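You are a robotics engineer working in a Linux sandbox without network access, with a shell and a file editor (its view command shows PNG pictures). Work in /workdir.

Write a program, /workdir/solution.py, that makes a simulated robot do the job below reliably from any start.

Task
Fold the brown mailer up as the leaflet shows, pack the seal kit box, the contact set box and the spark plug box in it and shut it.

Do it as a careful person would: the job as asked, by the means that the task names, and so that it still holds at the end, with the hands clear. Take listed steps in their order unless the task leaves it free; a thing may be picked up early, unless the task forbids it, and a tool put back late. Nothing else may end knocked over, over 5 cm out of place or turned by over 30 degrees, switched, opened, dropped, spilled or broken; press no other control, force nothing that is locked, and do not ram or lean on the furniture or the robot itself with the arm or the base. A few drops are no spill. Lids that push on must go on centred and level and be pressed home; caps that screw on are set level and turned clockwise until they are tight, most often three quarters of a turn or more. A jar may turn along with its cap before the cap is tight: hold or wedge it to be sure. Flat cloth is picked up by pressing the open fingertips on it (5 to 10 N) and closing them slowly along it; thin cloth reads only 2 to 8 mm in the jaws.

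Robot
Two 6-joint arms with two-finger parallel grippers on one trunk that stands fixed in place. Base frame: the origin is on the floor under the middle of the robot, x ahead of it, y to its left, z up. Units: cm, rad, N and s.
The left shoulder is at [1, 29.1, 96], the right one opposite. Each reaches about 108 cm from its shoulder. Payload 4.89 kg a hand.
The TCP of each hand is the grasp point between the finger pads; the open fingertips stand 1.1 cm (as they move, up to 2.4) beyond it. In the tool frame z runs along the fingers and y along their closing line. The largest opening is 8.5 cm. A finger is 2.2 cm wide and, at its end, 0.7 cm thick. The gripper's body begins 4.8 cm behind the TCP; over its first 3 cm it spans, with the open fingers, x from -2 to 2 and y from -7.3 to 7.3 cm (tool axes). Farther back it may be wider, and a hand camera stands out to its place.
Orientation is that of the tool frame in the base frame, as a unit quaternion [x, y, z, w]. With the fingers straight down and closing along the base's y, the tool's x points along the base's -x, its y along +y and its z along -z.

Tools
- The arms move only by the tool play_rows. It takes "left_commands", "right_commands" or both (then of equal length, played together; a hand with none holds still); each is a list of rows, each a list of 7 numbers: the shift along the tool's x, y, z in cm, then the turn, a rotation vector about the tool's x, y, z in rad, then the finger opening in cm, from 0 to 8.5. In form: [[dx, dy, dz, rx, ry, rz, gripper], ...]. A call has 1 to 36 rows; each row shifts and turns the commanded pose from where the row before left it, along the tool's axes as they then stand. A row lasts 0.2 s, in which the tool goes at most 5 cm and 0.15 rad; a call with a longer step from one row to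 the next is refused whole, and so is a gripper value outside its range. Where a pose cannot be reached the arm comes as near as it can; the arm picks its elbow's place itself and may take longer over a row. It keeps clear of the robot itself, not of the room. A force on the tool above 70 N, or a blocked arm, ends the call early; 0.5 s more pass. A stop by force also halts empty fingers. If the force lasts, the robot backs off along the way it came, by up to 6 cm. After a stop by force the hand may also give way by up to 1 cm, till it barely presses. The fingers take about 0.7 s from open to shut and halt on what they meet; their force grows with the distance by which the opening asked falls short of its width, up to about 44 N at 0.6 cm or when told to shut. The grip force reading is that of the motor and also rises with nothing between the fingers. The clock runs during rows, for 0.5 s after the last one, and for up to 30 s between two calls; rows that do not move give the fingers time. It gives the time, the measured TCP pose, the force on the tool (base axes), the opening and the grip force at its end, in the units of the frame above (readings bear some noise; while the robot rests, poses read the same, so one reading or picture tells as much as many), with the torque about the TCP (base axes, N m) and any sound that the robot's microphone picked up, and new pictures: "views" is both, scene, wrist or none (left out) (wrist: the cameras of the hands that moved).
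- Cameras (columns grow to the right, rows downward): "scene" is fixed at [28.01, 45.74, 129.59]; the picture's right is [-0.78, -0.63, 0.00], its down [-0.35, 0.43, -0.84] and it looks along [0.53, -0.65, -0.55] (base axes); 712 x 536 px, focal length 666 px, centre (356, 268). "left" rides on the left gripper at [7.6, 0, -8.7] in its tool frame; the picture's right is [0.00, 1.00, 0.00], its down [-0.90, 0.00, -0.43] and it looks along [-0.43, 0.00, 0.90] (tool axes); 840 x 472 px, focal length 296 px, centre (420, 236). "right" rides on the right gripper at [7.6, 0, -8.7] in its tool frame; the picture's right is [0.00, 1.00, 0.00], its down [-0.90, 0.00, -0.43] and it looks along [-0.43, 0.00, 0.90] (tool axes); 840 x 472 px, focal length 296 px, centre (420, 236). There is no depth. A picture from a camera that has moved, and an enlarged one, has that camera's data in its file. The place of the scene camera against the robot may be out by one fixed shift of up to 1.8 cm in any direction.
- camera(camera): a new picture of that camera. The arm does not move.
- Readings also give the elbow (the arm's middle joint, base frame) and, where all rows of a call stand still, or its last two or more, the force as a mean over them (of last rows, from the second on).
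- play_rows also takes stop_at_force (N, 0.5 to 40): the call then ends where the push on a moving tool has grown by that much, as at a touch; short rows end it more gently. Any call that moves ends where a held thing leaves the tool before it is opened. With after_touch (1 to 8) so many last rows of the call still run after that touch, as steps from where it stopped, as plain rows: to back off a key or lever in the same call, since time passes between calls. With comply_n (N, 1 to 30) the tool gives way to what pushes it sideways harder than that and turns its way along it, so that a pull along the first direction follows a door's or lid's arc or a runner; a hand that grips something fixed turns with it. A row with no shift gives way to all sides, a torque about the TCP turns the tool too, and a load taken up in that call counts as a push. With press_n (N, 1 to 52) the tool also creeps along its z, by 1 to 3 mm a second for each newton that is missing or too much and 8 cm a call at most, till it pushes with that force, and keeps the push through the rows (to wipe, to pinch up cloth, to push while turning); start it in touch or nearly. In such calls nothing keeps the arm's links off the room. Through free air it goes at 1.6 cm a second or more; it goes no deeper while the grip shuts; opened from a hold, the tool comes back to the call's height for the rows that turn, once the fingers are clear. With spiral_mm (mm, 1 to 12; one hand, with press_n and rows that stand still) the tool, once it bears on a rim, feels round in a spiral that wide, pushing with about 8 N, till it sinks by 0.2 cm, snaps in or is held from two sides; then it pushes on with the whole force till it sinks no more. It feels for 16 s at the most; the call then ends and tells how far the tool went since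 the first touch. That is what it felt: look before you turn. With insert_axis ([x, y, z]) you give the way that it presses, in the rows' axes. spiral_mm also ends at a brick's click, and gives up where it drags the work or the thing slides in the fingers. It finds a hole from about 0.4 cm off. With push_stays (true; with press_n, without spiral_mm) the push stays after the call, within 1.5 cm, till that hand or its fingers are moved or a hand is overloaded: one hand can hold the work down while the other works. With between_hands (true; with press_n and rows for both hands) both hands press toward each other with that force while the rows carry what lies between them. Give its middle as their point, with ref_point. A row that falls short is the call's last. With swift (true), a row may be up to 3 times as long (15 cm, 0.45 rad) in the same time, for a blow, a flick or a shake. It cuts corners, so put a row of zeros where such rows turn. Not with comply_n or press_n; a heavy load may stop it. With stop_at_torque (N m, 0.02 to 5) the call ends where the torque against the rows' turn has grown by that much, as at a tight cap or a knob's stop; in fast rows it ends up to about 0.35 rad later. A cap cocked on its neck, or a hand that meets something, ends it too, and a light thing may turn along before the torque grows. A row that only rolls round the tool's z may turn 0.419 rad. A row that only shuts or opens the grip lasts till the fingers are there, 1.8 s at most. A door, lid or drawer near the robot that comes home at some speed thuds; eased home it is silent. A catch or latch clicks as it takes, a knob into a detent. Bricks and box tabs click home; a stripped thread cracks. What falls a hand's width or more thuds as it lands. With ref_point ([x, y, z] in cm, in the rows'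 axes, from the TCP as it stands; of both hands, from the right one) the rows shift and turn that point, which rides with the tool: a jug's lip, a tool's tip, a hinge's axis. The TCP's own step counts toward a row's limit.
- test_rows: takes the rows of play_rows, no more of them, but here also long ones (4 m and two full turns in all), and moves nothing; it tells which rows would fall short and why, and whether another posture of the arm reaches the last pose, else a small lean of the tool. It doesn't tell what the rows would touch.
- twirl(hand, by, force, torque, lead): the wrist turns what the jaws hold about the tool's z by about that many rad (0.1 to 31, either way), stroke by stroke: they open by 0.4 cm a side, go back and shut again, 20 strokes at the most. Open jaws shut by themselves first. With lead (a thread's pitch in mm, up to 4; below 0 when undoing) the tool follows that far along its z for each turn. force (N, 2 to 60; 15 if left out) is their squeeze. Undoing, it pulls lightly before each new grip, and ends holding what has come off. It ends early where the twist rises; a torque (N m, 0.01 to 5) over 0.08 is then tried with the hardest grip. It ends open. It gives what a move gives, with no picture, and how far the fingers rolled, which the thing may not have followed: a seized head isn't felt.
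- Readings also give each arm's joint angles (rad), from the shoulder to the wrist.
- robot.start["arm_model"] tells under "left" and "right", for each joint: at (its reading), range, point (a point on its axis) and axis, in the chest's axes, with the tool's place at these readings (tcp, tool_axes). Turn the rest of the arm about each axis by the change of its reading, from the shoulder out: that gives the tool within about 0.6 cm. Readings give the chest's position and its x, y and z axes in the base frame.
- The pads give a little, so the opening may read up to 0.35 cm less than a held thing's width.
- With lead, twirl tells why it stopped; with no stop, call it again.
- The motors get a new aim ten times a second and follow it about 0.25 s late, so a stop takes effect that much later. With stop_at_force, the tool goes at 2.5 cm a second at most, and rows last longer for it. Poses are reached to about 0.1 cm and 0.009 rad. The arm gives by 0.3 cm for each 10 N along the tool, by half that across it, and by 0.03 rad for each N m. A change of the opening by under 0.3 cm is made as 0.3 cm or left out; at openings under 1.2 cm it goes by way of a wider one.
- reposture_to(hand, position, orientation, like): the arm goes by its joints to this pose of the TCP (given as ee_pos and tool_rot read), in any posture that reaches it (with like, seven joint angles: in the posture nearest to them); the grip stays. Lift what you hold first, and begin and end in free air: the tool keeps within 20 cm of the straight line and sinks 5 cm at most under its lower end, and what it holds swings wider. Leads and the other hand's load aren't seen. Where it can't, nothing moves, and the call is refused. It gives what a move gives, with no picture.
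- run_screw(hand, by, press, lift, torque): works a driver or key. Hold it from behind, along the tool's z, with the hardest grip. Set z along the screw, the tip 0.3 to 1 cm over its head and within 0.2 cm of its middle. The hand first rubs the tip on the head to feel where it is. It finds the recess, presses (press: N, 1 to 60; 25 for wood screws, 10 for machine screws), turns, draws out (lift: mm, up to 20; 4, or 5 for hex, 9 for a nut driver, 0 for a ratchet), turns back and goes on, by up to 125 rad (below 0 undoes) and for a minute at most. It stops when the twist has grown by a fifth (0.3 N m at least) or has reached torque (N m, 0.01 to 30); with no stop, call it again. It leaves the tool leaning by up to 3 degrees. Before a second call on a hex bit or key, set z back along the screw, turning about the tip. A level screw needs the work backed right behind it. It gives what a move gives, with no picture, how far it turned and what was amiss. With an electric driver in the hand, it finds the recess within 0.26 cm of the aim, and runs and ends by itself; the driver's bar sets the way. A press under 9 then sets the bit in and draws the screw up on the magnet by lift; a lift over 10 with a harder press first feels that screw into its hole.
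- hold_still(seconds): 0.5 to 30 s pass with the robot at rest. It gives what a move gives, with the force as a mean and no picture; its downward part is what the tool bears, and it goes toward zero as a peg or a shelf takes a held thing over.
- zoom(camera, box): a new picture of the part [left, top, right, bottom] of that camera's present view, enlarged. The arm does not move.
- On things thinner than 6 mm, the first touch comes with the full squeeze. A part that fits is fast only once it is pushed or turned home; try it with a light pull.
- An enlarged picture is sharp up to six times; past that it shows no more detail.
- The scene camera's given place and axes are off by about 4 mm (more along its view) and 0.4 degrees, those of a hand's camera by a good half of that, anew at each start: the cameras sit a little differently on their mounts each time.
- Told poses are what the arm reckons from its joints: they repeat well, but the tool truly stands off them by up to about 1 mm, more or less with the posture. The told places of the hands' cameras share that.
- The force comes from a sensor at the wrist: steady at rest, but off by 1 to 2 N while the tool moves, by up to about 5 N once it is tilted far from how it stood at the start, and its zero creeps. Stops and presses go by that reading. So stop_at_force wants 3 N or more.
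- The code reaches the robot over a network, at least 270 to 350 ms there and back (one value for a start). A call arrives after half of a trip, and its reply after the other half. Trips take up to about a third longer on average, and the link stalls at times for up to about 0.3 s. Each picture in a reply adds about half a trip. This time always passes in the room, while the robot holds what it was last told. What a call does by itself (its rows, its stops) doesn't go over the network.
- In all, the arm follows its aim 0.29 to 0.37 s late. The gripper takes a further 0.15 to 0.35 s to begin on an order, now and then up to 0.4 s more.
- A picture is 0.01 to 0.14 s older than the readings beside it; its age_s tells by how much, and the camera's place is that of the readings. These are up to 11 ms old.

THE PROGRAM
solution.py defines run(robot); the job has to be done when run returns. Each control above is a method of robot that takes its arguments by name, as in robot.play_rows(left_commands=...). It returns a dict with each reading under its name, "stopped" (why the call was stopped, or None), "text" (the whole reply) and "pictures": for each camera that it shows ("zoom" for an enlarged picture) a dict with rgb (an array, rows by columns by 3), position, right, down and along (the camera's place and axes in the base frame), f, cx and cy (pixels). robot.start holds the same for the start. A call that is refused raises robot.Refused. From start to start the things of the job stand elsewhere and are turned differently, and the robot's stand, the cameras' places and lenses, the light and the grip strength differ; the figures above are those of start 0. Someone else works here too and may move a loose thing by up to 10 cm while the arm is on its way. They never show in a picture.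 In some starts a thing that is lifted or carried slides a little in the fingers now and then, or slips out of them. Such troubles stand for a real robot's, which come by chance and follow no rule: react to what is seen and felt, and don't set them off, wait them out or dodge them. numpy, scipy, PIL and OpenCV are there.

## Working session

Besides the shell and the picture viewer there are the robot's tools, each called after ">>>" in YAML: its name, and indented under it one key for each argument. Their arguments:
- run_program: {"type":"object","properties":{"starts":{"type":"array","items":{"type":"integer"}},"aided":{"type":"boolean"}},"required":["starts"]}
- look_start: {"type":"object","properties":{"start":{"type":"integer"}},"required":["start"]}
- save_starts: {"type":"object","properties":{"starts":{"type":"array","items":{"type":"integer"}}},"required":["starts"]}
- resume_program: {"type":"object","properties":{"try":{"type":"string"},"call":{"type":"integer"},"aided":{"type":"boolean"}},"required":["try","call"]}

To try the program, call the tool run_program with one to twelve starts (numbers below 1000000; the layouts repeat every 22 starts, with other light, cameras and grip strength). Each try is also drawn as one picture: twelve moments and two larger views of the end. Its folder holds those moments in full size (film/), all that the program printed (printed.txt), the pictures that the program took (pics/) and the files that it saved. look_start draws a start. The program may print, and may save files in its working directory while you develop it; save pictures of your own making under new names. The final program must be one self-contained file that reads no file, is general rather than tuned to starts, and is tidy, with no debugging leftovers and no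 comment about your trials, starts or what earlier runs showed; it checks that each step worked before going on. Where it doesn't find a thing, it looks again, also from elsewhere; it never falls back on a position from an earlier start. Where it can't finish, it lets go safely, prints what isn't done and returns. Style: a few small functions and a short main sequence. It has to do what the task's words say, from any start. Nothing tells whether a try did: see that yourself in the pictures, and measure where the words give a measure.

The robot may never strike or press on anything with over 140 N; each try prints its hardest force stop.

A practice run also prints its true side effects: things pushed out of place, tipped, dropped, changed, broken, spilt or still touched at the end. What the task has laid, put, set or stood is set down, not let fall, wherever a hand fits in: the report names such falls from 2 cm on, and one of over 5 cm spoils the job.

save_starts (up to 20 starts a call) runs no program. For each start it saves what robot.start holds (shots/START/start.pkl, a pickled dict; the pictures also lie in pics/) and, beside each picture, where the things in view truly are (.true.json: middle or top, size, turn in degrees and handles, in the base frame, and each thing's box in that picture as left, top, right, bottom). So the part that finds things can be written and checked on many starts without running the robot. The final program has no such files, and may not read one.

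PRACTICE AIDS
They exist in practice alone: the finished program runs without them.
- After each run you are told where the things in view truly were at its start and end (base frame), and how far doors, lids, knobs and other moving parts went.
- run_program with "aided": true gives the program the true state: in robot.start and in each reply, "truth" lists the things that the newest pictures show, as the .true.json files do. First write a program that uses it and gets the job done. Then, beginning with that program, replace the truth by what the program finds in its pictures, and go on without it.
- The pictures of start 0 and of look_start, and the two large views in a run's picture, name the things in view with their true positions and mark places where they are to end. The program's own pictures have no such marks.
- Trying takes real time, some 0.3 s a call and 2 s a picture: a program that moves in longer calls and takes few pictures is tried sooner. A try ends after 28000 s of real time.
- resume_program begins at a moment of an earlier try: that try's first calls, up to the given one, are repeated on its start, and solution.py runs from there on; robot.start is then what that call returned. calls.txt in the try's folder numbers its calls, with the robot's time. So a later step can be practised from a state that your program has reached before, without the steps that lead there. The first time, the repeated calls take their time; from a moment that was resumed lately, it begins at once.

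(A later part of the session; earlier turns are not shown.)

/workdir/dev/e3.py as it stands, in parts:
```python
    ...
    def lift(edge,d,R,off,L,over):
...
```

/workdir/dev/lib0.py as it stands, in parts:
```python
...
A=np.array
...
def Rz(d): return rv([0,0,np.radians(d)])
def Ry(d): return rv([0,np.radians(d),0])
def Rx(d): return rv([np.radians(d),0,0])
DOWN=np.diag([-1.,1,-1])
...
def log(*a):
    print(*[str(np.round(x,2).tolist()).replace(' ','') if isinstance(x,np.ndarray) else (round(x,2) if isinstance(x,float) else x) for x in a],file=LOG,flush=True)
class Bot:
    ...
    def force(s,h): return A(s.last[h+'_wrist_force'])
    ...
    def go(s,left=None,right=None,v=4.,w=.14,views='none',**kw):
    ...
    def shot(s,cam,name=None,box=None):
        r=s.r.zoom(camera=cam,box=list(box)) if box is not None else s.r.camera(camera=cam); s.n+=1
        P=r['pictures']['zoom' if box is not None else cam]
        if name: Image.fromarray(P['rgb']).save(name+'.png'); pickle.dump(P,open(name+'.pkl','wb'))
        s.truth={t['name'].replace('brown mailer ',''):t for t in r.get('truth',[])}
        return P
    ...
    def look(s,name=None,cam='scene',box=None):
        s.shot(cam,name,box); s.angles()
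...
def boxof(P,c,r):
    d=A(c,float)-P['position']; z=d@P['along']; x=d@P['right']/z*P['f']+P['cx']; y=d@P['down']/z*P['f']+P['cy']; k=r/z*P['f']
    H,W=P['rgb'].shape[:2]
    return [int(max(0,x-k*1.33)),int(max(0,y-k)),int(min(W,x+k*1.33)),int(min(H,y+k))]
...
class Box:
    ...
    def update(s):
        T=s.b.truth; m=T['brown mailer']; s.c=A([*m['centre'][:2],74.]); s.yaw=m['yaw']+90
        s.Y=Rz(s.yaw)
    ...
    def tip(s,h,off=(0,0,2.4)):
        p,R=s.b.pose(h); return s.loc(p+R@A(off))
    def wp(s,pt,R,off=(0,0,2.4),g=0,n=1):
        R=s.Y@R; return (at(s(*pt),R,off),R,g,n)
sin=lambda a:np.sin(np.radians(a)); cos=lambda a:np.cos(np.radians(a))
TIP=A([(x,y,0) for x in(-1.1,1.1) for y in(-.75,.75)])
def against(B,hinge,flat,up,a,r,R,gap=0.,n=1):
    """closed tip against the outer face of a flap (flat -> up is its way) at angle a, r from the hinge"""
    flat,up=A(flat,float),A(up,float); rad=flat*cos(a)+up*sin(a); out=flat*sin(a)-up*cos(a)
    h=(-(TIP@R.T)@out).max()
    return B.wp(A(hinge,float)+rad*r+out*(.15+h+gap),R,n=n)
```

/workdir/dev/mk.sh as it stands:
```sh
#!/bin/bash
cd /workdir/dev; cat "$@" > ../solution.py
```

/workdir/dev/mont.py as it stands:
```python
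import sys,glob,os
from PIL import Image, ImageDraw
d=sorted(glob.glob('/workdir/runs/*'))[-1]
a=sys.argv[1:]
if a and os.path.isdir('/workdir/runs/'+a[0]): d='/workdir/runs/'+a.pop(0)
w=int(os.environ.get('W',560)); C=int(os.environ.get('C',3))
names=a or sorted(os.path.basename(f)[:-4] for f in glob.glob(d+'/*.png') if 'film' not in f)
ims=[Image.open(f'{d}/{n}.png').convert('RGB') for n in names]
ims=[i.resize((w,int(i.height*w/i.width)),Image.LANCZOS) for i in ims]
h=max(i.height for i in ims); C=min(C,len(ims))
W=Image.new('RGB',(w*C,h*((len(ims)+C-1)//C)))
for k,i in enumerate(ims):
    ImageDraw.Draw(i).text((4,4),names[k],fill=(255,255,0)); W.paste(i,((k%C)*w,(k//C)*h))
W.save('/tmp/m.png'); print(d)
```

View /tmp/m.png

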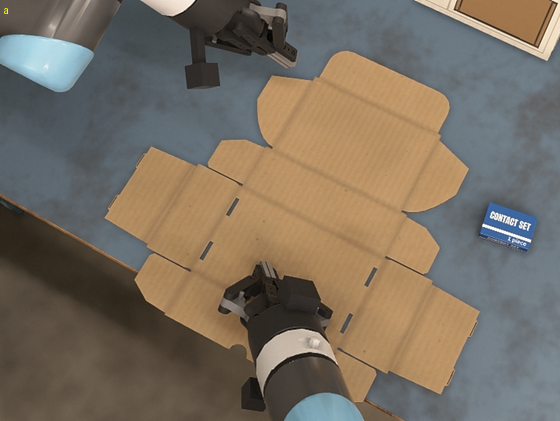

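```bash
cd /workdir/dev; cat > e5.py <<'E'
def run(robot):
    b=Bot(robot); B=Box(b)
    P=(-2,30,0)
    def probe(name,R,g=0,deep=False):
        off=(0,0,2.4)
        b.go(left=[B.wp((P[0],P[1],5),R,off,g),B.wp((P[0],P[1],1.6),R,off,g)])
        F0=b.force('left')
        b.go(left=[B.wp((P[0],P[1],-2.5),R,off,g)],v=.15,stop_at_force=3)
        t=B.tip('left'); log('##',name,g,'tip z',t[2],'dF',b.force('left')-F0)
        if deep:
            for d in (.3,1.):
                b.go(left=[B.wp(t-[0,0,d],R,off,g,2)]); log('##    deep',d,B.tip('left')-t,b.force('left')-F0)
    probe('v',DOWN,0,True)
    for a in (15,30,45): probe('x%d'%a,Rx(-a)@DOWN,0,a==30)
    for a in (15,30,45): probe('y%d'%a,Rx(-a)@Rz(-90)@DOWN,0,a==30)
    probe('xy',Ry(-35)@Rx(-35)@DOWN,0,True)
    probe('v',DOWN,2); probe('v',DOWN,4.5); probe('v',DOWN,6.5); probe('v',DOWN,8.5,True)
    b.go(left=[([62,4,92],Rz(0)@DOWN,0)],right=[([62,-14,100],Rx(55)@Rz(90)@DOWN,8.5)])
    P=b.shot('right'); b.shot('right','g1',boxof(P,[62,4,96],8))
    b.go(left=[([62,4,92],Rz(90)@DOWN,0)])
    b.shot('right','g2',boxof(P,[62,4,96],8))
    b.go(left=[([62,4,92],Rz(90)@DOWN,4.5,5)])
    b.shot('right','g3',boxof(P,[62,4,96],8))
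E
./mk.sh lib0.py e5.py; python3 fake.py 45
```

```text
!! 2  rows 28 gap 41.9 w2 knuckle 0 low 0.7 L knuckle err {'left': 0.0} marg {'left': (0.94, 2)}
!! 3  rows 2 gap 42.1 w2 knuckle 0 low 0.4 L knuckle err {'left': 0.0} marg {'left': (0.94, 2)}
!! 4  rows 2 gap 42.1 w2 knuckle 0 low -0.3 L knuckle err {'left': 0.0} marg {'left': (0.94, 2)}
!! 6  rows 28 gap 45.4 upper upper 0 low 0.1 L knuckle err {'left': 0.0} marg {'left': (0.92, 2)}
!! 8  rows 28 gap 46.0 upper upper 0 low -0.7 L knuckle err {'left': 0.0} marg {'left': (0.88, 4)}
!! 9  rows 2 gap 46.0 upper upper 0 low -1.1 L knuckle err {'left': 0.0} marg {'left': (0.88, 4)}
!! 10  rows 2 gap 46.0 upper upper 0 low -1.8 L knuckle err {'left': 0.0} marg {'left': (0.88, 4)}
!! 11  rows 4 gap 46.2 upper upper 0 low 0.7 L knuckle err {'left': 0.0} marg {'left': (0.76, 4)}
!! 12  rows 28 gap 46.6 upper upper 0 low -1.8 L knuckle err {'left': 0.0} marg {'left': (0.76, 4)}
!! 13  rows 13 gap 44.3 cam knuckle 11 low -1.1 L knuckle err {'left': 0.0} marg {'left': (0.78, 4)}
!! 14  rows 28 gap 45.1 cam knuckle 0 low 0.5 L knuckle err {'left': 0.0} marg {'left': (0.92, 2)}
!! 16  rows 28 gap 46.0 upper upper 0 low 0.0 L knuckle err {'left': 0.0} marg {'left': (0.88, 4)}
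!! 17  rows 2 gap 46.0 upper upper 0 low -0.3 L knuckle err {'left': 0.0} marg {'left': (0.88, 4)}
!! 18  rows 2 gap 46.0 upper upper 0 low -1.0 L knuckle err {'left': 0.0} marg {'left': (0.88, 4)}
!! 20  rows 28 gap 46.6 upper upper 0 low -2.1 L cam err {'left': 0.0} marg {'left': (0.76, 4)}
!! 21  rows 10 gap 46.7 upper upper 0 low -1.5 L cam err {'left': 0.0} marg {'left': (0.58, 2)}
!! 22  rows 28 gap 46.8 upper upper 0 low -1.6 L knuckle err {'left': 0.0} marg {'left': (0.59, 2)}
!! 23  rows 2 gap 46.8 upper upper 0 low -1.9 L knuckle err {'left': 0.0} marg {'left': (0.61, 2)}
!! 24  rows 2 gap 46.8 upper upper 0 low -2.6 L knuckle err {'left': 0.0} marg {'left': (0.62, 2)}
!! 25  rows 8 gap 41.9 w2 knuckle 7 low -1.4 L knuckle err {'left': 0.0} marg {'left': (0.62, 2)}
!! 26  rows 28 gap 41.9 w2 knuckle 0 low 0.8 L knuckle err {'left': 0.0} marg {'left': (0.94, 2)}
!! 28  rows 28 gap 41.9 w2 knuckle 0 low 1.1 L knuckle err {'left': 0.0} marg {'left': (0.94, 2)}
!! 34  rows 2 gap 42.1 w2 knuckle 0 low 1.0 L knuckle err {'left': 0.0} marg {'left': (0.94, 2)}
t 123.3 calls 41
```

>>> run_program:
  starts: [45]

```text
start 45: the program crashed; ended at 0 s after 0 calls; force stops 0; side effects: none; picture: runs/009_start45/film.png
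truly, at the start (base frame, cm): brown mailer middle [66.4, 4.2, 74.1], turned -89.0 degrees; seal kit box middle [85.7, -33.1, 74.9], turned 91.0 degrees; brown mailer inside top [66.8, 4.2, 74.3], turned -89.0 degrees; contact set box middle [81.7, -16.3, 74.9], turned -81.0 degrees; spark plug box middle [91.9, 34.4, 75.1], turned -142.0 degrees; brown mailer right inner wall middle [66.7, -14.9, 74.1], turned to 0.0 degrees (shut 90.0, open 0.0); brown mailer right wall top middle [66.6, -11.8, 74.1], turned to 0.0 degrees (shut 90.0, open 0.0); brown mailer left inner wall middle [66.1, 23.4, 74.1], turned to 0.0 degrees (shut 90.0, open 0.0); brown mailer right front ear middle [58.1, -7.9, 74.1], turned to -0.0 degrees (shut 90.0, open 0.0); brown mailer right outer wall middle [66.6, -8.5, 74.1], turned to -0.0 degrees (shut 90.0, open 0.0); brown mailer left wall top middle [66.1, 20.2, 74.1], turned to 0.0 degrees (shut 90.0, open 0.0); brown mailer left outer wall middle [66.2, 17.0, 74.1], turned to -0.0 degrees (shut 90.0, open 0.0); brown mailer left back ear middle [74.6, 16.3, 74.1], turned to 0.0 degrees (shut 90.0, open 0.0); brown mailer right back ear middle [75.0, -7.6, 74.1], turned to 0.0 degrees (shut 90.0, open 0.0); brown mailer left front ear middle [57.8, 16.1, 74.1], turned to -0.0 degrees (shut 90.0, open 0.0); brown mailer left lid wing middle [83.2, 15.3, 74.1], turned to 0.0 degrees (shut 90.0, open 0.0)
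truly, at the end (base frame, cm): brown mailer middle [66.4, 4.2, 74.1], turned -89.0 degrees; seal kit box middle [85.7, -33.1, 74.9], turned 91.0 degrees; brown mailer inside top [66.8, 4.2, 74.3], turned -89.0 degrees; contact set box middle [81.7, -16.3, 74.9], turned -81.0 degrees; spark plug box middle [91.9, 34.4, 75.1], turned -142.0 degrees; brown mailer right inner wall middle [66.7, -14.9, 74.1], turned to 0.0 degrees (shut 90.0, open 0.0); brown mailer right wall top middle [66.6, -11.8, 74.1], turned to 0.0 degrees (shut 90.0, open 0.0); brown mailer left inner wall middle [66.1, 23.4, 74.1], turned to 0.0 degrees (shut 90.0, open 0.0); brown mailer right front ear middle [58.1, -7.9, 74.1], turned to -0.0 degrees (shut 90.0, open 0.0); brown mailer right outer wall middle [66.6, -8.5, 74.1], turned to -0.0 degrees (shut 90.0, open 0.0); brown mailer left wall top middle [66.1, 20.2, 74.1], turned to 0.0 degrees (shut 90.0, open 0.0); brown mailer left outer wall middle [66.2, 17.0, 74.1], turned to -0.0 degrees (shut 90.0, open 0.0); brown mailer left back ear middle [74.6, 16.3, 74.1], turned to 0.0 degrees (shut 90.0, open 0.0); brown mailer right back ear middle [75.0, -7.6, 74.1], turned to 0.0 degrees (shut 90.0, open 0.0); brown mailer left front ear middle [57.8, 16.1, 74.1], turned to -0.0 degrees (shut 90.0, open 0.0); brown mailer left lid wing middle [83.2, 15.3, 74.1], turned to 0.0 degrees (shut 90.0, open 0.0)
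truly, parts that move: brown mailer right inner wall turns from 90 (shut) to 0 (open) degrees: 0 at the start, 0 to 0 on the way, 0 at the end; brown mailer right wall top turns from 90 (shut) to 0 (open) degrees: 0 at the start, 0 to 0 on the way, 0 at the end; brown mailer left inner wall turns from 90 (shut) to 0 (open) degrees: 0 at the start, 0 to 0 on the way, 0 at the end; brown mailer right front ear turns from 90 (shut) to 0 (open) degrees: -0 at the start, -0 to -0 on the way, -0 at the end; brown mailer right outer wall turns from 90 (shut) to 0 (open) degrees: -0 at the start, -0 to -0 on the way, -0 at the end; brown mailer left wall top turns from 90 (shut) to 0 (open) degrees: 0 at the start, 0 to 0 on the way, 0 at the end; brown mailer left outer wall turns from 90 (shut) to 0 (open) degrees: -0 at the start, -0 to -0 on the way, -0 at the end; brown mailer left back ear turns from 90 (shut) to 0 (open) degrees: 0 at the start, 0 to 0 on the way, 0 at the end
Traceback (most recent call last):
  File "solution.py", line 88, in run
    b=Bot(robot); B=Box(b)
                    ~~~^^^
  File "solution.py", line 70, in __init__
    s.b=b; b.B=s; b.truth={t['name'].replace('brown mailer ',''):t for t in b.r.start['truth']}; s.update()
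                                                                            ~~~~~~~~~^^^^^^^^^
KeyError: 'truth'
```

```bash
cd /workdir/dev; cat $(W=640 python3 mont.py)/log.txt | grep -e '##' -e reach -e clear| cut -c1-330
```

```text
Traceback (most recent call last):
  File "/workdir/dev/mont.py", line 10, in <module>
    h=max(i.height for i in ims); C=min(C,len(ims))
ValueError: max() iterable argument is empty
cat: /log.txt: No such file or directory
```

View /tmp/m.png

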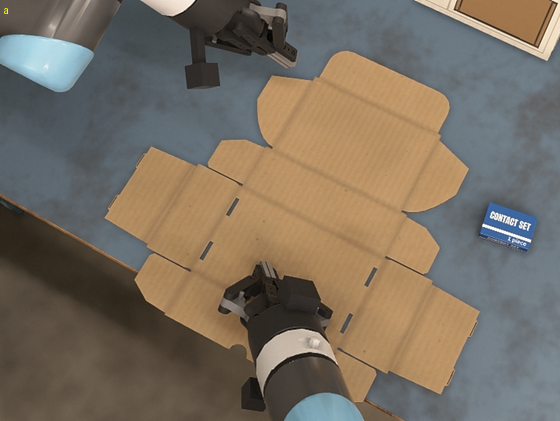

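```bash
cd /workdir/dev; sed -i 's/Rx(-a)@Rz(-90)@DOWN/Rx(-a)@Rz(90)@DOWN/' e5.py; ./mk.sh lib0.py e5.py; python3 fake.py 45 | grep -v 'L knuckle err {.left.: 0.0}'
```

```text
t 124.49999999999999 calls 41
```

>>> run_program:
  starts: [45]
  aided: true

```text
start 45: the program ran to its end; ended at 96 s after 41 calls; force stops 0; side effects: none; picture: runs/010_start45/film.png
truly, at the start (base frame, cm): brown mailer middle [66.4, 4.2, 74.1], turned -89.0 degrees; seal kit box middle [85.7, -33.1, 74.9], turned 91.0 degrees; brown mailer inside top [66.8, 4.2, 74.3], turned -89.0 degrees; contact set box middle [81.7, -16.3, 74.9], turned -81.0 degrees; spark plug box middle [91.9, 34.4, 75.1], turned -142.0 degrees; brown mailer right inner wall middle [66.7, -14.9, 74.1], turned to 0.0 degrees (shut 90.0, open 0.0); brown mailer right wall top middle [66.6, -11.8, 74.1], turned to 0.0 degrees (shut 90.0, open 0.0); brown mailer left inner wall middle [66.1, 23.4, 74.1], turned to 0.0 degrees (shut 90.0, open 0.0); brown mailer right front ear middle [58.1, -7.9, 74.1], turned to -0.0 degrees (shut 90.0, open 0.0); brown mailer right outer wall middle [66.6, -8.5, 74.1], turned to -0.0 degrees (shut 90.0, open 0.0); brown mailer left wall top middle [66.1, 20.2, 74.1], turned to 0.0 degrees (shut 90.0, open 0.0); brown mailer left outer wall middle [66.2, 17.0, 74.1], turned to -0.0 degrees (shut 90.0, open 0.0); brown mailer left back ear middle [74.6, 16.3, 74.1], turned to 0.0 degrees (shut 90.0, open 0.0); brown mailer right back ear middle [75.0, -7.6, 74.1], turned to 0.0 degrees (shut 90.0, open 0.0); brown mailer left front ear middle [57.8, 16.1, 74.1], turned to -0.0 degrees (shut 90.0, open 0.0); brown mailer left lid wing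 middle [83.2, 15.3, 74.1], turned to 0.0 degrees (shut 90.0, open 0.0)
truly, at the end (base frame, cm): brown mailer middle [66.4, 4.2, 74.1], turned -89.0 degrees; seal kit box middle [85.7, -33.1, 74.9], turned 91.0 degrees; brown mailer inside top [66.8, 4.2, 74.3], turned -89.0 degrees; contact set box middle [81.7, -16.3, 74.9], turned -81.0 degrees; spark plug box middle [91.9, 34.4, 75.1], turned -142.0 degrees; brown mailer front wall middle [57.8, 4.1, 74.1], turned to -0.0 degrees (shut 90.0, open 0.0); brown mailer right front ear middle [58.1, -7.9, 74.1], turned to -0.0 degrees (shut 90.0, open 0.0); brown mailer left front ear middle [57.8, 16.1, 74.1], turned to -0.0 degrees (shut 90.0, open 0.0); brown mailer back wall middle [74.9, 4.4, 74.1], turned to -0.0 degrees (shut 90.0, open 0.0); brown mailer right outer wall middle [66.6, -8.5, 74.1], turned to -0.0 degrees (shut 90.0, open 0.0); brown mailer left outer wall middle [66.2, 17.0, 74.1], turned to -0.0 degrees (shut 90.0, open 0.0); brown mailer right wall top middle [66.6, -11.8, 74.1], turned to 0.0 degrees (shut 90.0, open 0.0); brown mailer left wall top middle [66.1, 20.2, 74.1], turned to 0.0 degrees (shut 90.0, open 0.0); brown mailer right back ear middle [75.0, -7.6, 74.1], turned to 0.0 degrees (shut 90.0, open 0.0); brown mailer left back ear middle [74.6, 16.3, 74.1], turned to 0.0 degrees (shut 90.0, open 0.0); brown mailer right inner wall middle [66.7, -14.9, 74.1], turned to 0.0 degrees (shut 90.0, open 0.0)
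truly, parts that move: brown mailer right inner wall turns from 90 (shut) to 0 (open) degrees: 0 at the start, 0 to 0 on the way, 0 at the end; brown mailer right wall top turns from 90 (shut) to 0 (open) degrees: 0 at the start, 0 to 0 on the way, 0 at the end; brown mailer left inner wall turns from 90 (shut) to 0 (open) degrees: 0 at the start, 0 to 0 on the way, 0 at the end; brown mailer right front ear turns from 90 (shut) to 0 (open) degrees: -0 at the start, -0 to -0 on the way, -0 at the end; brown mailer right outer wall turns from 90 (shut) to 0 (open) degrees: -0 at the start, -0 to -0 on the way, -0 at the end; brown mailer left wall top turns from 90 (shut) to 0 (open) degrees: 0 at the start, 0 to 0 on the way, 0 at the end; brown mailer left outer wall turns from 90 (shut) to 0 (open) degrees: -0 at the start, -0 to -0 on the way, -0 at the end; brown mailer left back ear turns from 90 (shut) to 0 (open) degrees: 0 at the start, 0 to 0 on the way, 0 at the end
```

```bash
cd /workdir/dev; cat $(W=640 python3 mont.py)/log.txt | grep -e '##' -e reach -e clear| cut -c1-330
```

```text
## v 0 tip z -0.04 dF [-0.3,0.3,0.2]
##    deep 0.3 [0.0,-0.01,-0.01] [-1.9,0.0,7.2]
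##    deep 1.0 [0.01,-0.01,-0.01] [-6.4,0.0,24.1]
## x15 0 tip z 0.05 dF [-0.1,0.1,0.1]
## x30 0 tip z 0.18 dF [0.5,0.1,1.0]
##    deep 0.3 [-0.0,-0.0,-0.01] [-1.6,-0.5,8.6]
##    deep 1.0 [-0.0,0.0,-0.01] [-6.1,-2.1,27.0]
## x45 0 tip z 0.26 dF [0.5,0.1,0.3]
## y15 0 tip z 0.22 dF [-0.1,0.1,0.5]
## y30 0 tip z 0.48 dF [-0.5,-0.2,1.4]
##    deep 0.3 [-0.01,-0.0,0.0] [-2.7,0.1,8.3]
##    deep 1.0 [-0.01,0.01,0.01] [-6.5,-1.8,27.4]
## y45 0 tip z 0.72 dF [-0.1,-0.3,0.5]
## xy 0 tip z 0.77 dF [0.0,-0.3,1.0]
##    deep 0.3 [-0.0,0.02,0.0] [-1.1,1.0,7.7]
##    deep 1.0 [-0.01,0.02,-0.01] [-4.4,2.1,25.6]
## v 2 tip z -0.01 dF [-0.1,-0.1,0.7]
## v 4.5 tip z -0.24 dF [0.0,-0.4,0.7]
## v 6.5 tip z -0.65 dF [-0.3,-0.3,1.3]
## v 8.5 tip z -1.32 dF [0.1,-1.0,0.3]
##    deep 0.3 [0.01,0.02,-0.04] [-1.1,-0.3,5.5]
##    deep 1.0 [0.01,0.02,-0.05] [-5.9,-0.4,21.8]
```

View /tmp/m.png

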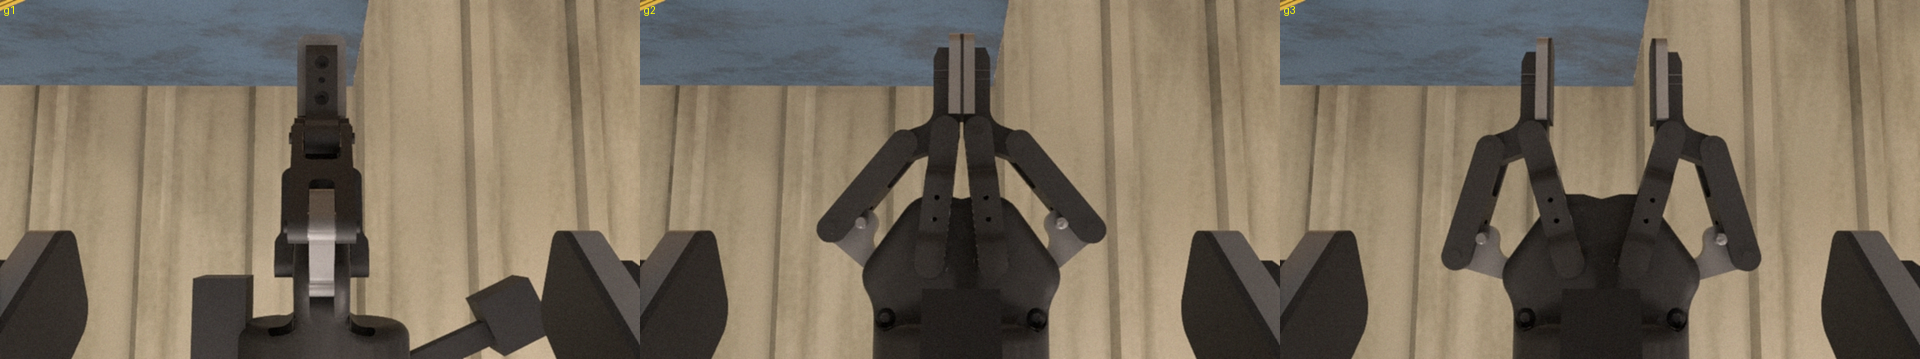

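```bash
cd /workdir/dev
python3 - <<'E'
s=open('lib0.py').read()
s=s.replace("TIP=A([(x,y,0) for x in(-1.1,1.1) for y in(-.75,.75)])","""TIP=A([(x,y*k,z) for x in(-1.07,1.07) for y in(-1,1) for k,z in((.42,-.03),(.7,-.4))])
def low(R): return (-(TIP@R.T)[:,2]).max()
def onto(B,u,v,z,R,n=1,g=0):
    \"\"\"lowest point of the closed tip at height z\"\"\"
    return B.wp((u,v,z+low(R)),R,n=n,g=g)
def hold(B,u,v,R,d=.9,above=5):
    return [onto(B,u,v,above,R),onto(B,u,v,1.,R),onto(B,u,v,.3,R,2),onto(B,u-.12*d,v,.3-d,R,2)]""")
open('lib0.py','w').write(s)
E
cat > e4.py <<'E'
def run(robot):
    b=Bot(robot); B=Box(b)
    zb=boxof(robot.start['pictures']['scene'],B(4,3,3),24)
    tiny=(0,0,20,20)
    # back wall
    RR=Ry(-35)@Rx(35)@DOWN
    H=(-2.5,2.5)
    RL=Rz(19)@DOWN; oL=(1.07,0,2.36)
    e=A([21.0,10.6,0]); n=A([cos(19),sin(19),0])
    b.go(right=hold(B,*H,RR),
         left=[B.wp(e+n*1.2+[0,0,8],RL,oL),B.wp(e+n*1.2+[0,0,1],RL,oL),B.wp(e+n*1.2+[0,0,-.12],RL,oL,n=4)])
    b.go(left=[B.wp(e-n*.3+[0,0,-.12],RL,oL)],v=.25)
    def arc(angs,r,dz=0,R=RL,o=oL,v=10.5):
        return [B.wp((5.65+ri*cos(a),v,ri*sin(a)-d),R,o) for a,ri,d in zip(angs,np.broadcast_to(r,len(angs)),np.broadcast_to(dz,len(angs)))]
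    b.go(left=arc([2,4,6,8],15.35-A([.35,.4,.45,.5])),v=.4)
    b.look(None,box=tiny)
    b.go(left=arc([12,16,20,25,30],15.35-A([.55,.6,.65,.7,.75])),v=.6)
    b.look('a',box=zb)
    if b.truth.get('back wall',{'now':45})['now']<10: return
    R2=Rx(-35)@DOWN
    b.go(left=arc([40],14.6)+arc([50],14.6,R=Rx(-12)@Rz(12)@DOWN)+arc([60],14.6,R=Rx(-24)@Rz(6)@DOWN)+arc([70,80],14.6,[.7,1.4],v=10,R=R2)+[against(B,(5.65,10.3,.15),(1,0,0),(0,0,1),a,13.3,R2) for a in(95,105,115,125,135)],v=1.2)
    b.look('b',box=zb)
    b.go(right=[onto(B,*H,.8,RR,2),onto(B,H[0]-2,H[1]-2,2,RR),onto(B,H[0]-12,H[1]-20,8,RR)])
    b.go(left=[against(B,(5.65,10.3,.15),(1,0,0),(0,0,1),a,13.3,R2) for a in(145,155,165,174)],v=1)
    b.look('c',box=zb)
    b.go(left=[against(B,(5.65,10.3,.15),(1,0,0),(0,0,1),a,13.3,R2) for a in(160,145,130,115,100,85,75)]+[B.wp((9,22,14),R2)],v=2.5)
    b.look('d',box=zb); B.update()
    # front wall
    RR=Rx(40)@Ry(-5)@DOWN; H=(2.8,1.5)
    lean=lambda a: Ry(-np.interp(a,[60,160],[45,22]))@Rx(-18)@DOWN
    b.go(right=[B.wp((-3,-8,10),RR)]+hold(B,*H,RR),
         left=[B.wp((-12,22,14),lean(0)),B.wp((-14.5,3.5,5),lean(0)),B.wp((-14.5,3.5,-2.2),lean(0))])
    fw=lambda a,r=4.6: against(B,(-5.65,3.5,.15),(-1,0,0),(0,0,1),a,r,lean(a))
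    b.go(left=[B.wp((-11.2,3.5,-2.2),lean(0)),B.wp((-11.2,3.5,-1),lean(0))]+[fw(a,5.2) for a in(15,30,45)]+[fw(a) for a in (60,75,90,105,120,135,150,160,168)],v=.8)
    b.look('e',box=zb)
    b.go(left=[fw(a) for a in (150,130,110,90,70)]+[B.wp((-13,8,10),lean(70))],v=1.5)
    b.look('f',box=zb); B.update()
E
./mk.sh lib0.py e4.py; python3 fake.py 45
```

```text
!! 1  rows 14 gap 19.2 cam finger 9 low 1.1 R knuckle err {'left': 0.01, 'right': 0.0} marg {'left': (0.63, 2), 'right': (0.91, 2)}
!! 2  rows 6 gap 18.1 cam finger 5 low 1.1 R knuckle err {'left': 0.0} marg {'left': (0.7, 2)}
!! 3  rows 8 gap 18.1 cam cam 0 low 1.1 R knuckle err {'left': 0.0} marg {'left': (0.77, 2)}
!! 5  rows 12 gap 18.0 cam cam 11 low 1.1 R knuckle err {'left': 0.0} marg {'left': (0.78, 2)}
!! 7  rows 26 gap 8.7 finger knuckle 25 low 1.1 R knuckle err {'left': 0.01} marg {'left': (0.82, 4)}
!! 14  rows 14 gap 9.8 finger cam 11 low -2.2 L cam err {'left': 0.01, 'right': 0.01} marg {'left': (0.23, 2), 'right': (0.5, 2)}
!! 15  rows 30 gap 3.2 finger knuckle 28 low -2.2 L cam err {'left': 0.01} marg {'left': (0.55, 2)}
!! 17  rows 15 gap 3.4 finger knuckle 0 low 0.8 R knuckle err {'left': 0.0} marg {'left': (0.41, 2)}
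t 42.7 calls 18
```

>>> run_program:
  starts: [45]
  aided: true

```text
start 45: the program ran to its end; ended at 50 s after 18 calls; force stops 0; side effects: pk box is still touched; picture: runs/011_start45/film.png
truly, at the start (base frame, cm): brown mailer middle [66.4, 4.2, 74.1], turned -89.0 degrees; seal kit box middle [85.7, -33.1, 74.9], turned 91.0 degrees; brown mailer inside top [66.8, 4.2, 74.3], turned -89.0 degrees; contact set box middle [81.7, -16.3, 74.9], turned -81.0 degrees; spark plug box middle [91.9, 34.4, 75.1], turned -142.0 degrees; brown mailer right inner wall middle [66.7, -14.9, 74.1], turned to 0.0 degrees (shut 90.0, open 0.0); brown mailer right wall top middle [66.6, -11.8, 74.1], turned to 0.0 degrees (shut 90.0, open 0.0); brown mailer left inner wall middle [66.1, 23.4, 74.1], turned to 0.0 degrees (shut 90.0, open 0.0); brown mailer right front ear middle [58.1, -7.9, 74.1], turned to -0.0 degrees (shut 90.0, open 0.0); brown mailer right outer wall middle [66.6, -8.5, 74.1], turned to -0.0 degrees (shut 90.0, open 0.0); brown mailer left wall top middle [66.1, 20.2, 74.1], turned to 0.0 degrees (shut 90.0, open 0.0); brown mailer left outer wall middle [66.2, 17.0, 74.1], turned to -0.0 degrees (shut 90.0, open 0.0); brown mailer left back ear middle [74.6, 16.3, 74.1], turned to 0.0 degrees (shut 90.0, open 0.0); brown mailer right back ear middle [75.0, -7.6, 74.1], turned to 0.0 degrees (shut 90.0, open 0.0); brown mailer left front ear middle [57.8, 16.1, 74.1], turned to -0.0 degrees (shut 90.0, open 0.0); brown mailer left lid wing middle [83.2, 15.3, 74.1], turned to 0.0 degrees (shut 90.0, open 0.0)
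truly, at the end (base frame, cm): brown mailer middle [66.2, 4.2, 74.1], turned -89.0 degrees; seal kit box middle [85.7, -33.1, 74.9], turned 91.0 degrees; brown mailer inside top [66.6, 4.2, 74.3], turned -89.0 degrees; contact set box middle [81.7, -16.3, 74.9], turned -81.0 degrees; spark plug box middle [91.9, 34.4, 75.1], turned -142.0 degrees; brown mailer back wall middle [74.7, 4.3, 74.2], turned to 0.0 degrees (shut 90.0, open 0.0); brown mailer front wall middle [60.1, 4.1, 77.0], turned to 82.4 degrees (shut 90.0, open 0.0); brown mailer left front ear middle [58.6, 15.7, 76.7], turned to -31.7 degrees (shut 90.0, open 0.0); brown mailer left outer wall middle [65.9, 16.9, 74.2], turned to 0.0 degrees (shut 90.0, open 0.0); brown mailer right outer wall middle [66.4, -8.6, 74.2], turned to 0.0 degrees (shut 90.0, open 0.0); brown mailer left back ear middle [74.4, 16.3, 74.2], turned to 0.0 degrees (shut 90.0, open 0.0); brown mailer right back ear middle [74.8, -7.7, 74.2], turned to 0.0 degrees (shut 90.0, open 0.0); brown mailer lid middle [83.1, 4.4, 74.8], turned to 6.8 degrees (shut 90.0, open 0.0); brown mailer right front ear middle [59.0, -7.6, 76.7], turned to -31.7 degrees (shut 90.0, open 0.0); brown mailer left wall top middle [65.9, 20.2, 74.2], turned to -0.0 degrees (shut 90.0, open 0.0); brown mailer right wall top middle [66.4, -11.8, 74.2], turned to -0.0 degrees (shut 90.0, open 0.0)
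truly, parts that move: brown mailer right inner wall turns from 90 (shut) to 0 (open) degrees: 0 at the start, 0 to 0 on the way, -0 at the end; brown mailer right wall top turns from 90 (shut) to 0 (open) degrees: 0 at the start, 0 to 0 on the way, -0 at the end; brown mailer left inner wall turns from 90 (shut) to 0 (open) degrees: 0 at the start, 0 to 0 on the way, -0 at the end; brown mailer right front ear turns from 90 (shut) to 0 (open) degrees: -0 at the start, -60.3 to -0 on the way, -31.7 at the end; brown mailer right outer wall turns from 90 (shut) to 0 (open) degrees: -0 at the start, -0 to -0 on the way, 0 at the end; brown mailer left wall top turns from 90 (shut) to 0 (open) degrees: 0 at the start, 0 to 0 on the way, -0 at the end; brown mailer left outer wall turns from 90 (shut) to 0 (open) degrees: -0 at the start, -0 to -0 on the way, 0 at the end; brown mailer left back ear turns from 90 (shut) to 0 (open) degrees: 0 at the start, 0 to 0 on the way, 0 at the end
```

```bash
cd /workdir/dev; cat $(python3 mont.py)/log.txt | cut -c1-330
```

```text
call 1 t 3.7 L [23.12,11.29,-0.05] F [-0.4,-0.3,0.5] 0.0 R [-2.52,2.49,0.94] F [-0.5,-0.8,13.1] 0.0 
call 2 t 6.0 L [22.07,10.97,-0.06] F [9.5,3.7,0.1] 0.0 R F [-2.7,-2.2,13.3] 0.0 
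call 3 t 8.6 L [21.72,10.97,2.2] F [11.6,2.0,0.5] 0.0 R F [-5.5,-3.1,13.5] 0.0 
    bw=4.6 fw=0 l=5.3 lbe=0 lfe=0 llw=3.2 low=0 lwt=-0 rfe=0 row=0 tf=0 [([66.1, 4.2, 74.1], -89.0, 0)]
call 5 t 12.7 L [19.51,10.97,7.44] F [7.5,3.3,1.9] 0.0 R F [-5.1,-3.0,13.5] 0.0 
    bw=11.5 fw=0 l=27.3 lbe=0 lfe=0 llw=9.7 low=0 lwt=-0 rfe=0 row=0 tf=0 [([66.1, 4.2, 74.1], -89.0, 0)]
call 7 t 19.7 L [-3.07,10.3,10.39] F [1.0,-0.7,-0.1] 0.0 R F [-4.7,-2.6,13.3] 0.0 
    bw=-0 fw=0.1 lbe=0 lfe=0 liw=-0 low=0 lwt=-0 rbe=0 rfe=0 row=0 rwt=-0 [([66.1, 4.2, 74.1], -89.0, 0)]
call 9 t 23.3 L F [0.9,-0.8,-0.4] 0.0 R [-14.49,-17.46,8.8] F [-1.9,0.5,-2.1] 0.0 
call 10 t 26.8 L [-7.6,10.34,2.03] F [1.0,-1.4,0.1] 0.0 R F [-1.9,0.8,-1.7] 0.0 
    bw=-0 fw=0.1 lbe=0 lfe=0 liw=-0 low=0 lwt=-0 rfe=0 riw=-0 row=0 rwt=-0 [([66.1, 4.2, 74.2], -89.0, 0)]
call 12 t 32.2 L [8.93,22.1,14.05] F [0.3,-0.8,-0.7] 0.0 R F [-2.4,0.9,-1.6] 0.0 
    fw=0.1 lbe=0 lfe=0 liw=-0 llw=-0 low=0 lwt=-0 rfe=0 riw=-0 row=0 rwt=-0 [([66.1, 4.2, 74.2], -89.0, 0)]
call 14 t 36.8 L [-14.63,3.5,-2.17] F [1.5,0.4,1.7] 0.0 R [2.77,1.58,0.49] F [-4.0,1.1,13.6] 0.0 
call 15 t 43.9 L [-1.67,3.48,2.42] F [-12.7,1.1,14.6] 0.0 R F [-2.8,1.2,13.2] 0.0 
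    bw=0 fw=156.2 l=6.8 lbe=0 lfe=-60.3 liw=-0 low=0 lwt=-0 rbe=0 rfe=-60.3 row=0 [([66.1, 4.2, 74.1], -89.0, 0)]
call 17 t 48.8 L [-13.1,8.06,9.97] F [1.5,0.2,0.1] 0.0 R F [-3.8,0.8,14.3] 0.0 
    bw=0 fw=82.4 l=6.8 lbe=0 lfe=-31.7 low=0 lwt=-0 rbe=0 rfe=-31.7 row=0 rwt=-0 [([66.2, 4.2, 74.1], -89.0, 0)]
```

View /tmp/m.png

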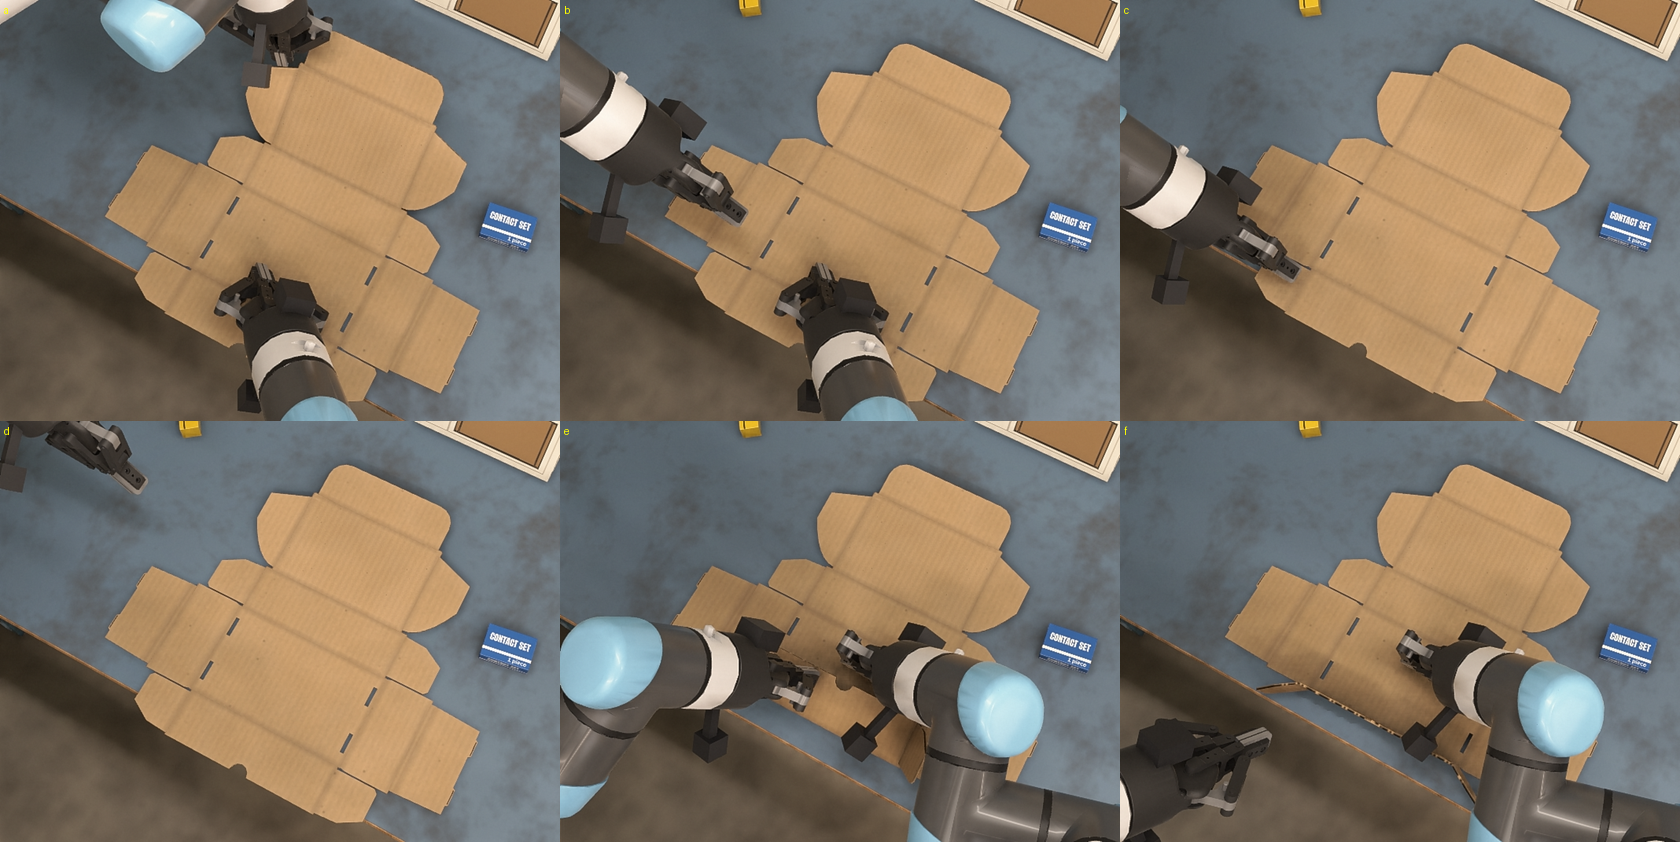

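```bash
cd /workdir/dev
cat > e6.py <<'E'
def mix(a,xs,ys): return float(np.interp(a,xs,ys))
def run(robot):
    b=Bot(robot); B=Box(b)
    zb=boxof(robot.start['pictures']['scene'],B(4,3,3),24)
    tiny=(0,0,20,20); X=(-1.07,0,2.36)
    # op A
    RR=Rx(30)@Ry(5)@Rz(90)@DOWN; V=2.5
    b.go(right=hold(B,10.2,V,RR),left=[B.wp((-12.2,V,8),DOWN,X),B.wp((-12.2,V,1),DOWN,X),B.wp((-12.2,V,-.12),DOWN,X,n=4)])
    b.go(left=[B.wp((-11.1,V,-.12),DOWN,X)],v=.25)
    def edge(a,r,lean,dz=0): return B.wp((5.65-r*cos(a),V,r*sin(a)+dz),Ry(-lean)@DOWN,X)
    b.go(left=[edge(2,16.72,0),edge(5,16.68,5),edge(10,16.62,15),edge(15,16.55,28),edge(20,16.5,40)],v=.5,w=.06)
    b.look(None,box=tiny)
    RL=Ry(-40)@DOWN
    up=lambda a,r=15.8: against(B,(5.65,V,.15),(-1,0,0),(0,0,1),a,r,RL)
    b.go(left=[up(25,17),up(32,16.3),up(40,16),up(50),up(62),up(74)],v=1.5)
    b.look('a',box=zb)
    b.go(left=[up(55),up(35),up(26,17.5),B.wp((-14,V+8,12),RL),B.wp((-6,22,20),DOWN)],v=3)
    b.look(None,box=tiny)
    # press base down
    R2=Ry(-35)@Rx(35)@DOWN; H=(-2.5,0)
    press=lambda a: onto(B,5.65-8.15*cos(a),H[1],8.15*sin(a)+.3,R2)
    b.go(right=[onto(B,10.2,V,2,RR),onto(B,8,V-3,12,RR),onto(B,1,-1,11,R2),press(48)],v=3)
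    b.go(right=[press(36),press(24),press(12),press(3),onto(B,H[0]-.1,H[1],-.7,R2,3)],v=1)
    b.look('b',box=zb); B.update()
    # op B
    RL=Rx(-35)@DOWN; X=(1.07,0,2.36)
    def wing(a,dz,r=15.2,du=0): return B.wp((5.65+r*cos(a)+du,11-dz*.7,r*sin(a)-dz),RL,X)
    b.go(left=[B.wp((21,17,17),RL),wing(30,1.8,du=1.2)])
    b.go(left=[wing(34,2.2),wing(42,2.0),wing(50,1.8),wing(60,1.6),wing(72,1.4),wing(85,1.3)],v=1.2)
    b.look('c',box=zb)
    back=lambda a,r,v,R=RL: against(B,(5.65,v,.15),(1,0,0),(0,0,1),a,r,R)
    R3=Rx(-15)@DOWN
    b.go(left=[back(98,13.3,10),back(110,12.5,8.5),back(115,9,5,R3),back(115,4.3,2,R3),back(125,4.3,2,R3),back(135,4.3,2,R3)],v=1.2)
    b.look('d',box=zb)
    b.go(right=[onto(B,*H,.8,R2,2),onto(B,H[0]-2,H[1]-2,2,R2),onto(B,H[0]-12,H[1]-20,8,R2)])
    b.look(None,box=tiny)
    b.go(left=[back(a,4.3,2,R3) for a in(145,155)],v=.4)
    b.look(None,box=tiny)
    b.go(left=[back(a,4.3,2,R3) for a in(162,170)],v=.4)
    b.look('e',box=zb)
    b.go(left=[back(a,4.3,2,R3) for a in(150,130,115,100)]+[B.wp((10.5,6,6),R3),B.wp((12,18,12),R3)],v=1.5)
    b.look('f',box=zb); B.update()
E
./mk.sh lib0.py e6.py; python3 fake.py 45 v
```

```text
   1  rows 17 gap 9.7 cam knuckle 8 low 2.4 R knuckle err {'left': 0.0, 'right': 0.0} marg {'left': (0.96, 2), 'right': (0.86, 4)}
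   2  rows 5 gap 11.2 cam knuckle 4 low 2.4 R knuckle err {'left': 0.0} marg {'left': (0.97, 2)}
   3  rows 15 gap 11.4 cam knuckle 0 low 2.4 R knuckle err {'left': 0.0} marg {'left': (0.7, 2)}
   5  rows 13 gap 7.6 knuckle w2 12 low 2.4 R knuckle err {'left': 0.0} marg {'left': (0.7, 2)}
   7  rows 16 gap 8.9 knuckle w2 0 low 2.4 R knuckle err {'left': 0.01} marg {'left': (0.48, 2)}
   9  rows 17 gap 18.3 knuckle knuckle 14 low 5.0 R knuckle err {'right': 0.0} marg {'right': (0.81, 4)}
!! 10  rows 11 gap 20.1 knuckle knuckle 0 low 1.0 R knuckle err {'right': 0.01} marg {'right': (0.92, 4)}
!! 12  rows 11 gap 23.5 finger knuckle 0 low 1.0 R knuckle err {'left': 0.0} marg {'left': (0.82, 4)}
!! 13  rows 15 gap 18.3 finger knuckle 14 low 1.0 R knuckle err {'left': 0.0} marg {'left': (0.82, 4)}
!! 15  rows 18 gap 6.0 cam knuckle 17 low 1.0 R knuckle err {'left': 0.01} marg {'left': (0.82, 4)}
   17  rows 9 gap 5.1 cam knuckle 1 low 1.7 R knuckle err {'right': 0.01} marg {'right': (0.32, 2)}
   19  rows 6 gap 23.8 cam finger 5 low 5.2 L knuckle err {'left': 0.0} marg {'left': (0.97, 4)}
   21  rows 4 gap 23.4 knuckle finger 3 low 3.9 L knuckle err {'left': 0.0} marg {'left': (0.97, 4)}
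   23  rows 20 gap 23.7 cam finger 0 low 4.8 L knuckle err {'left': 0.01} marg {'left': (0.97, 4)}
t 48.000000000000014 calls 24
```

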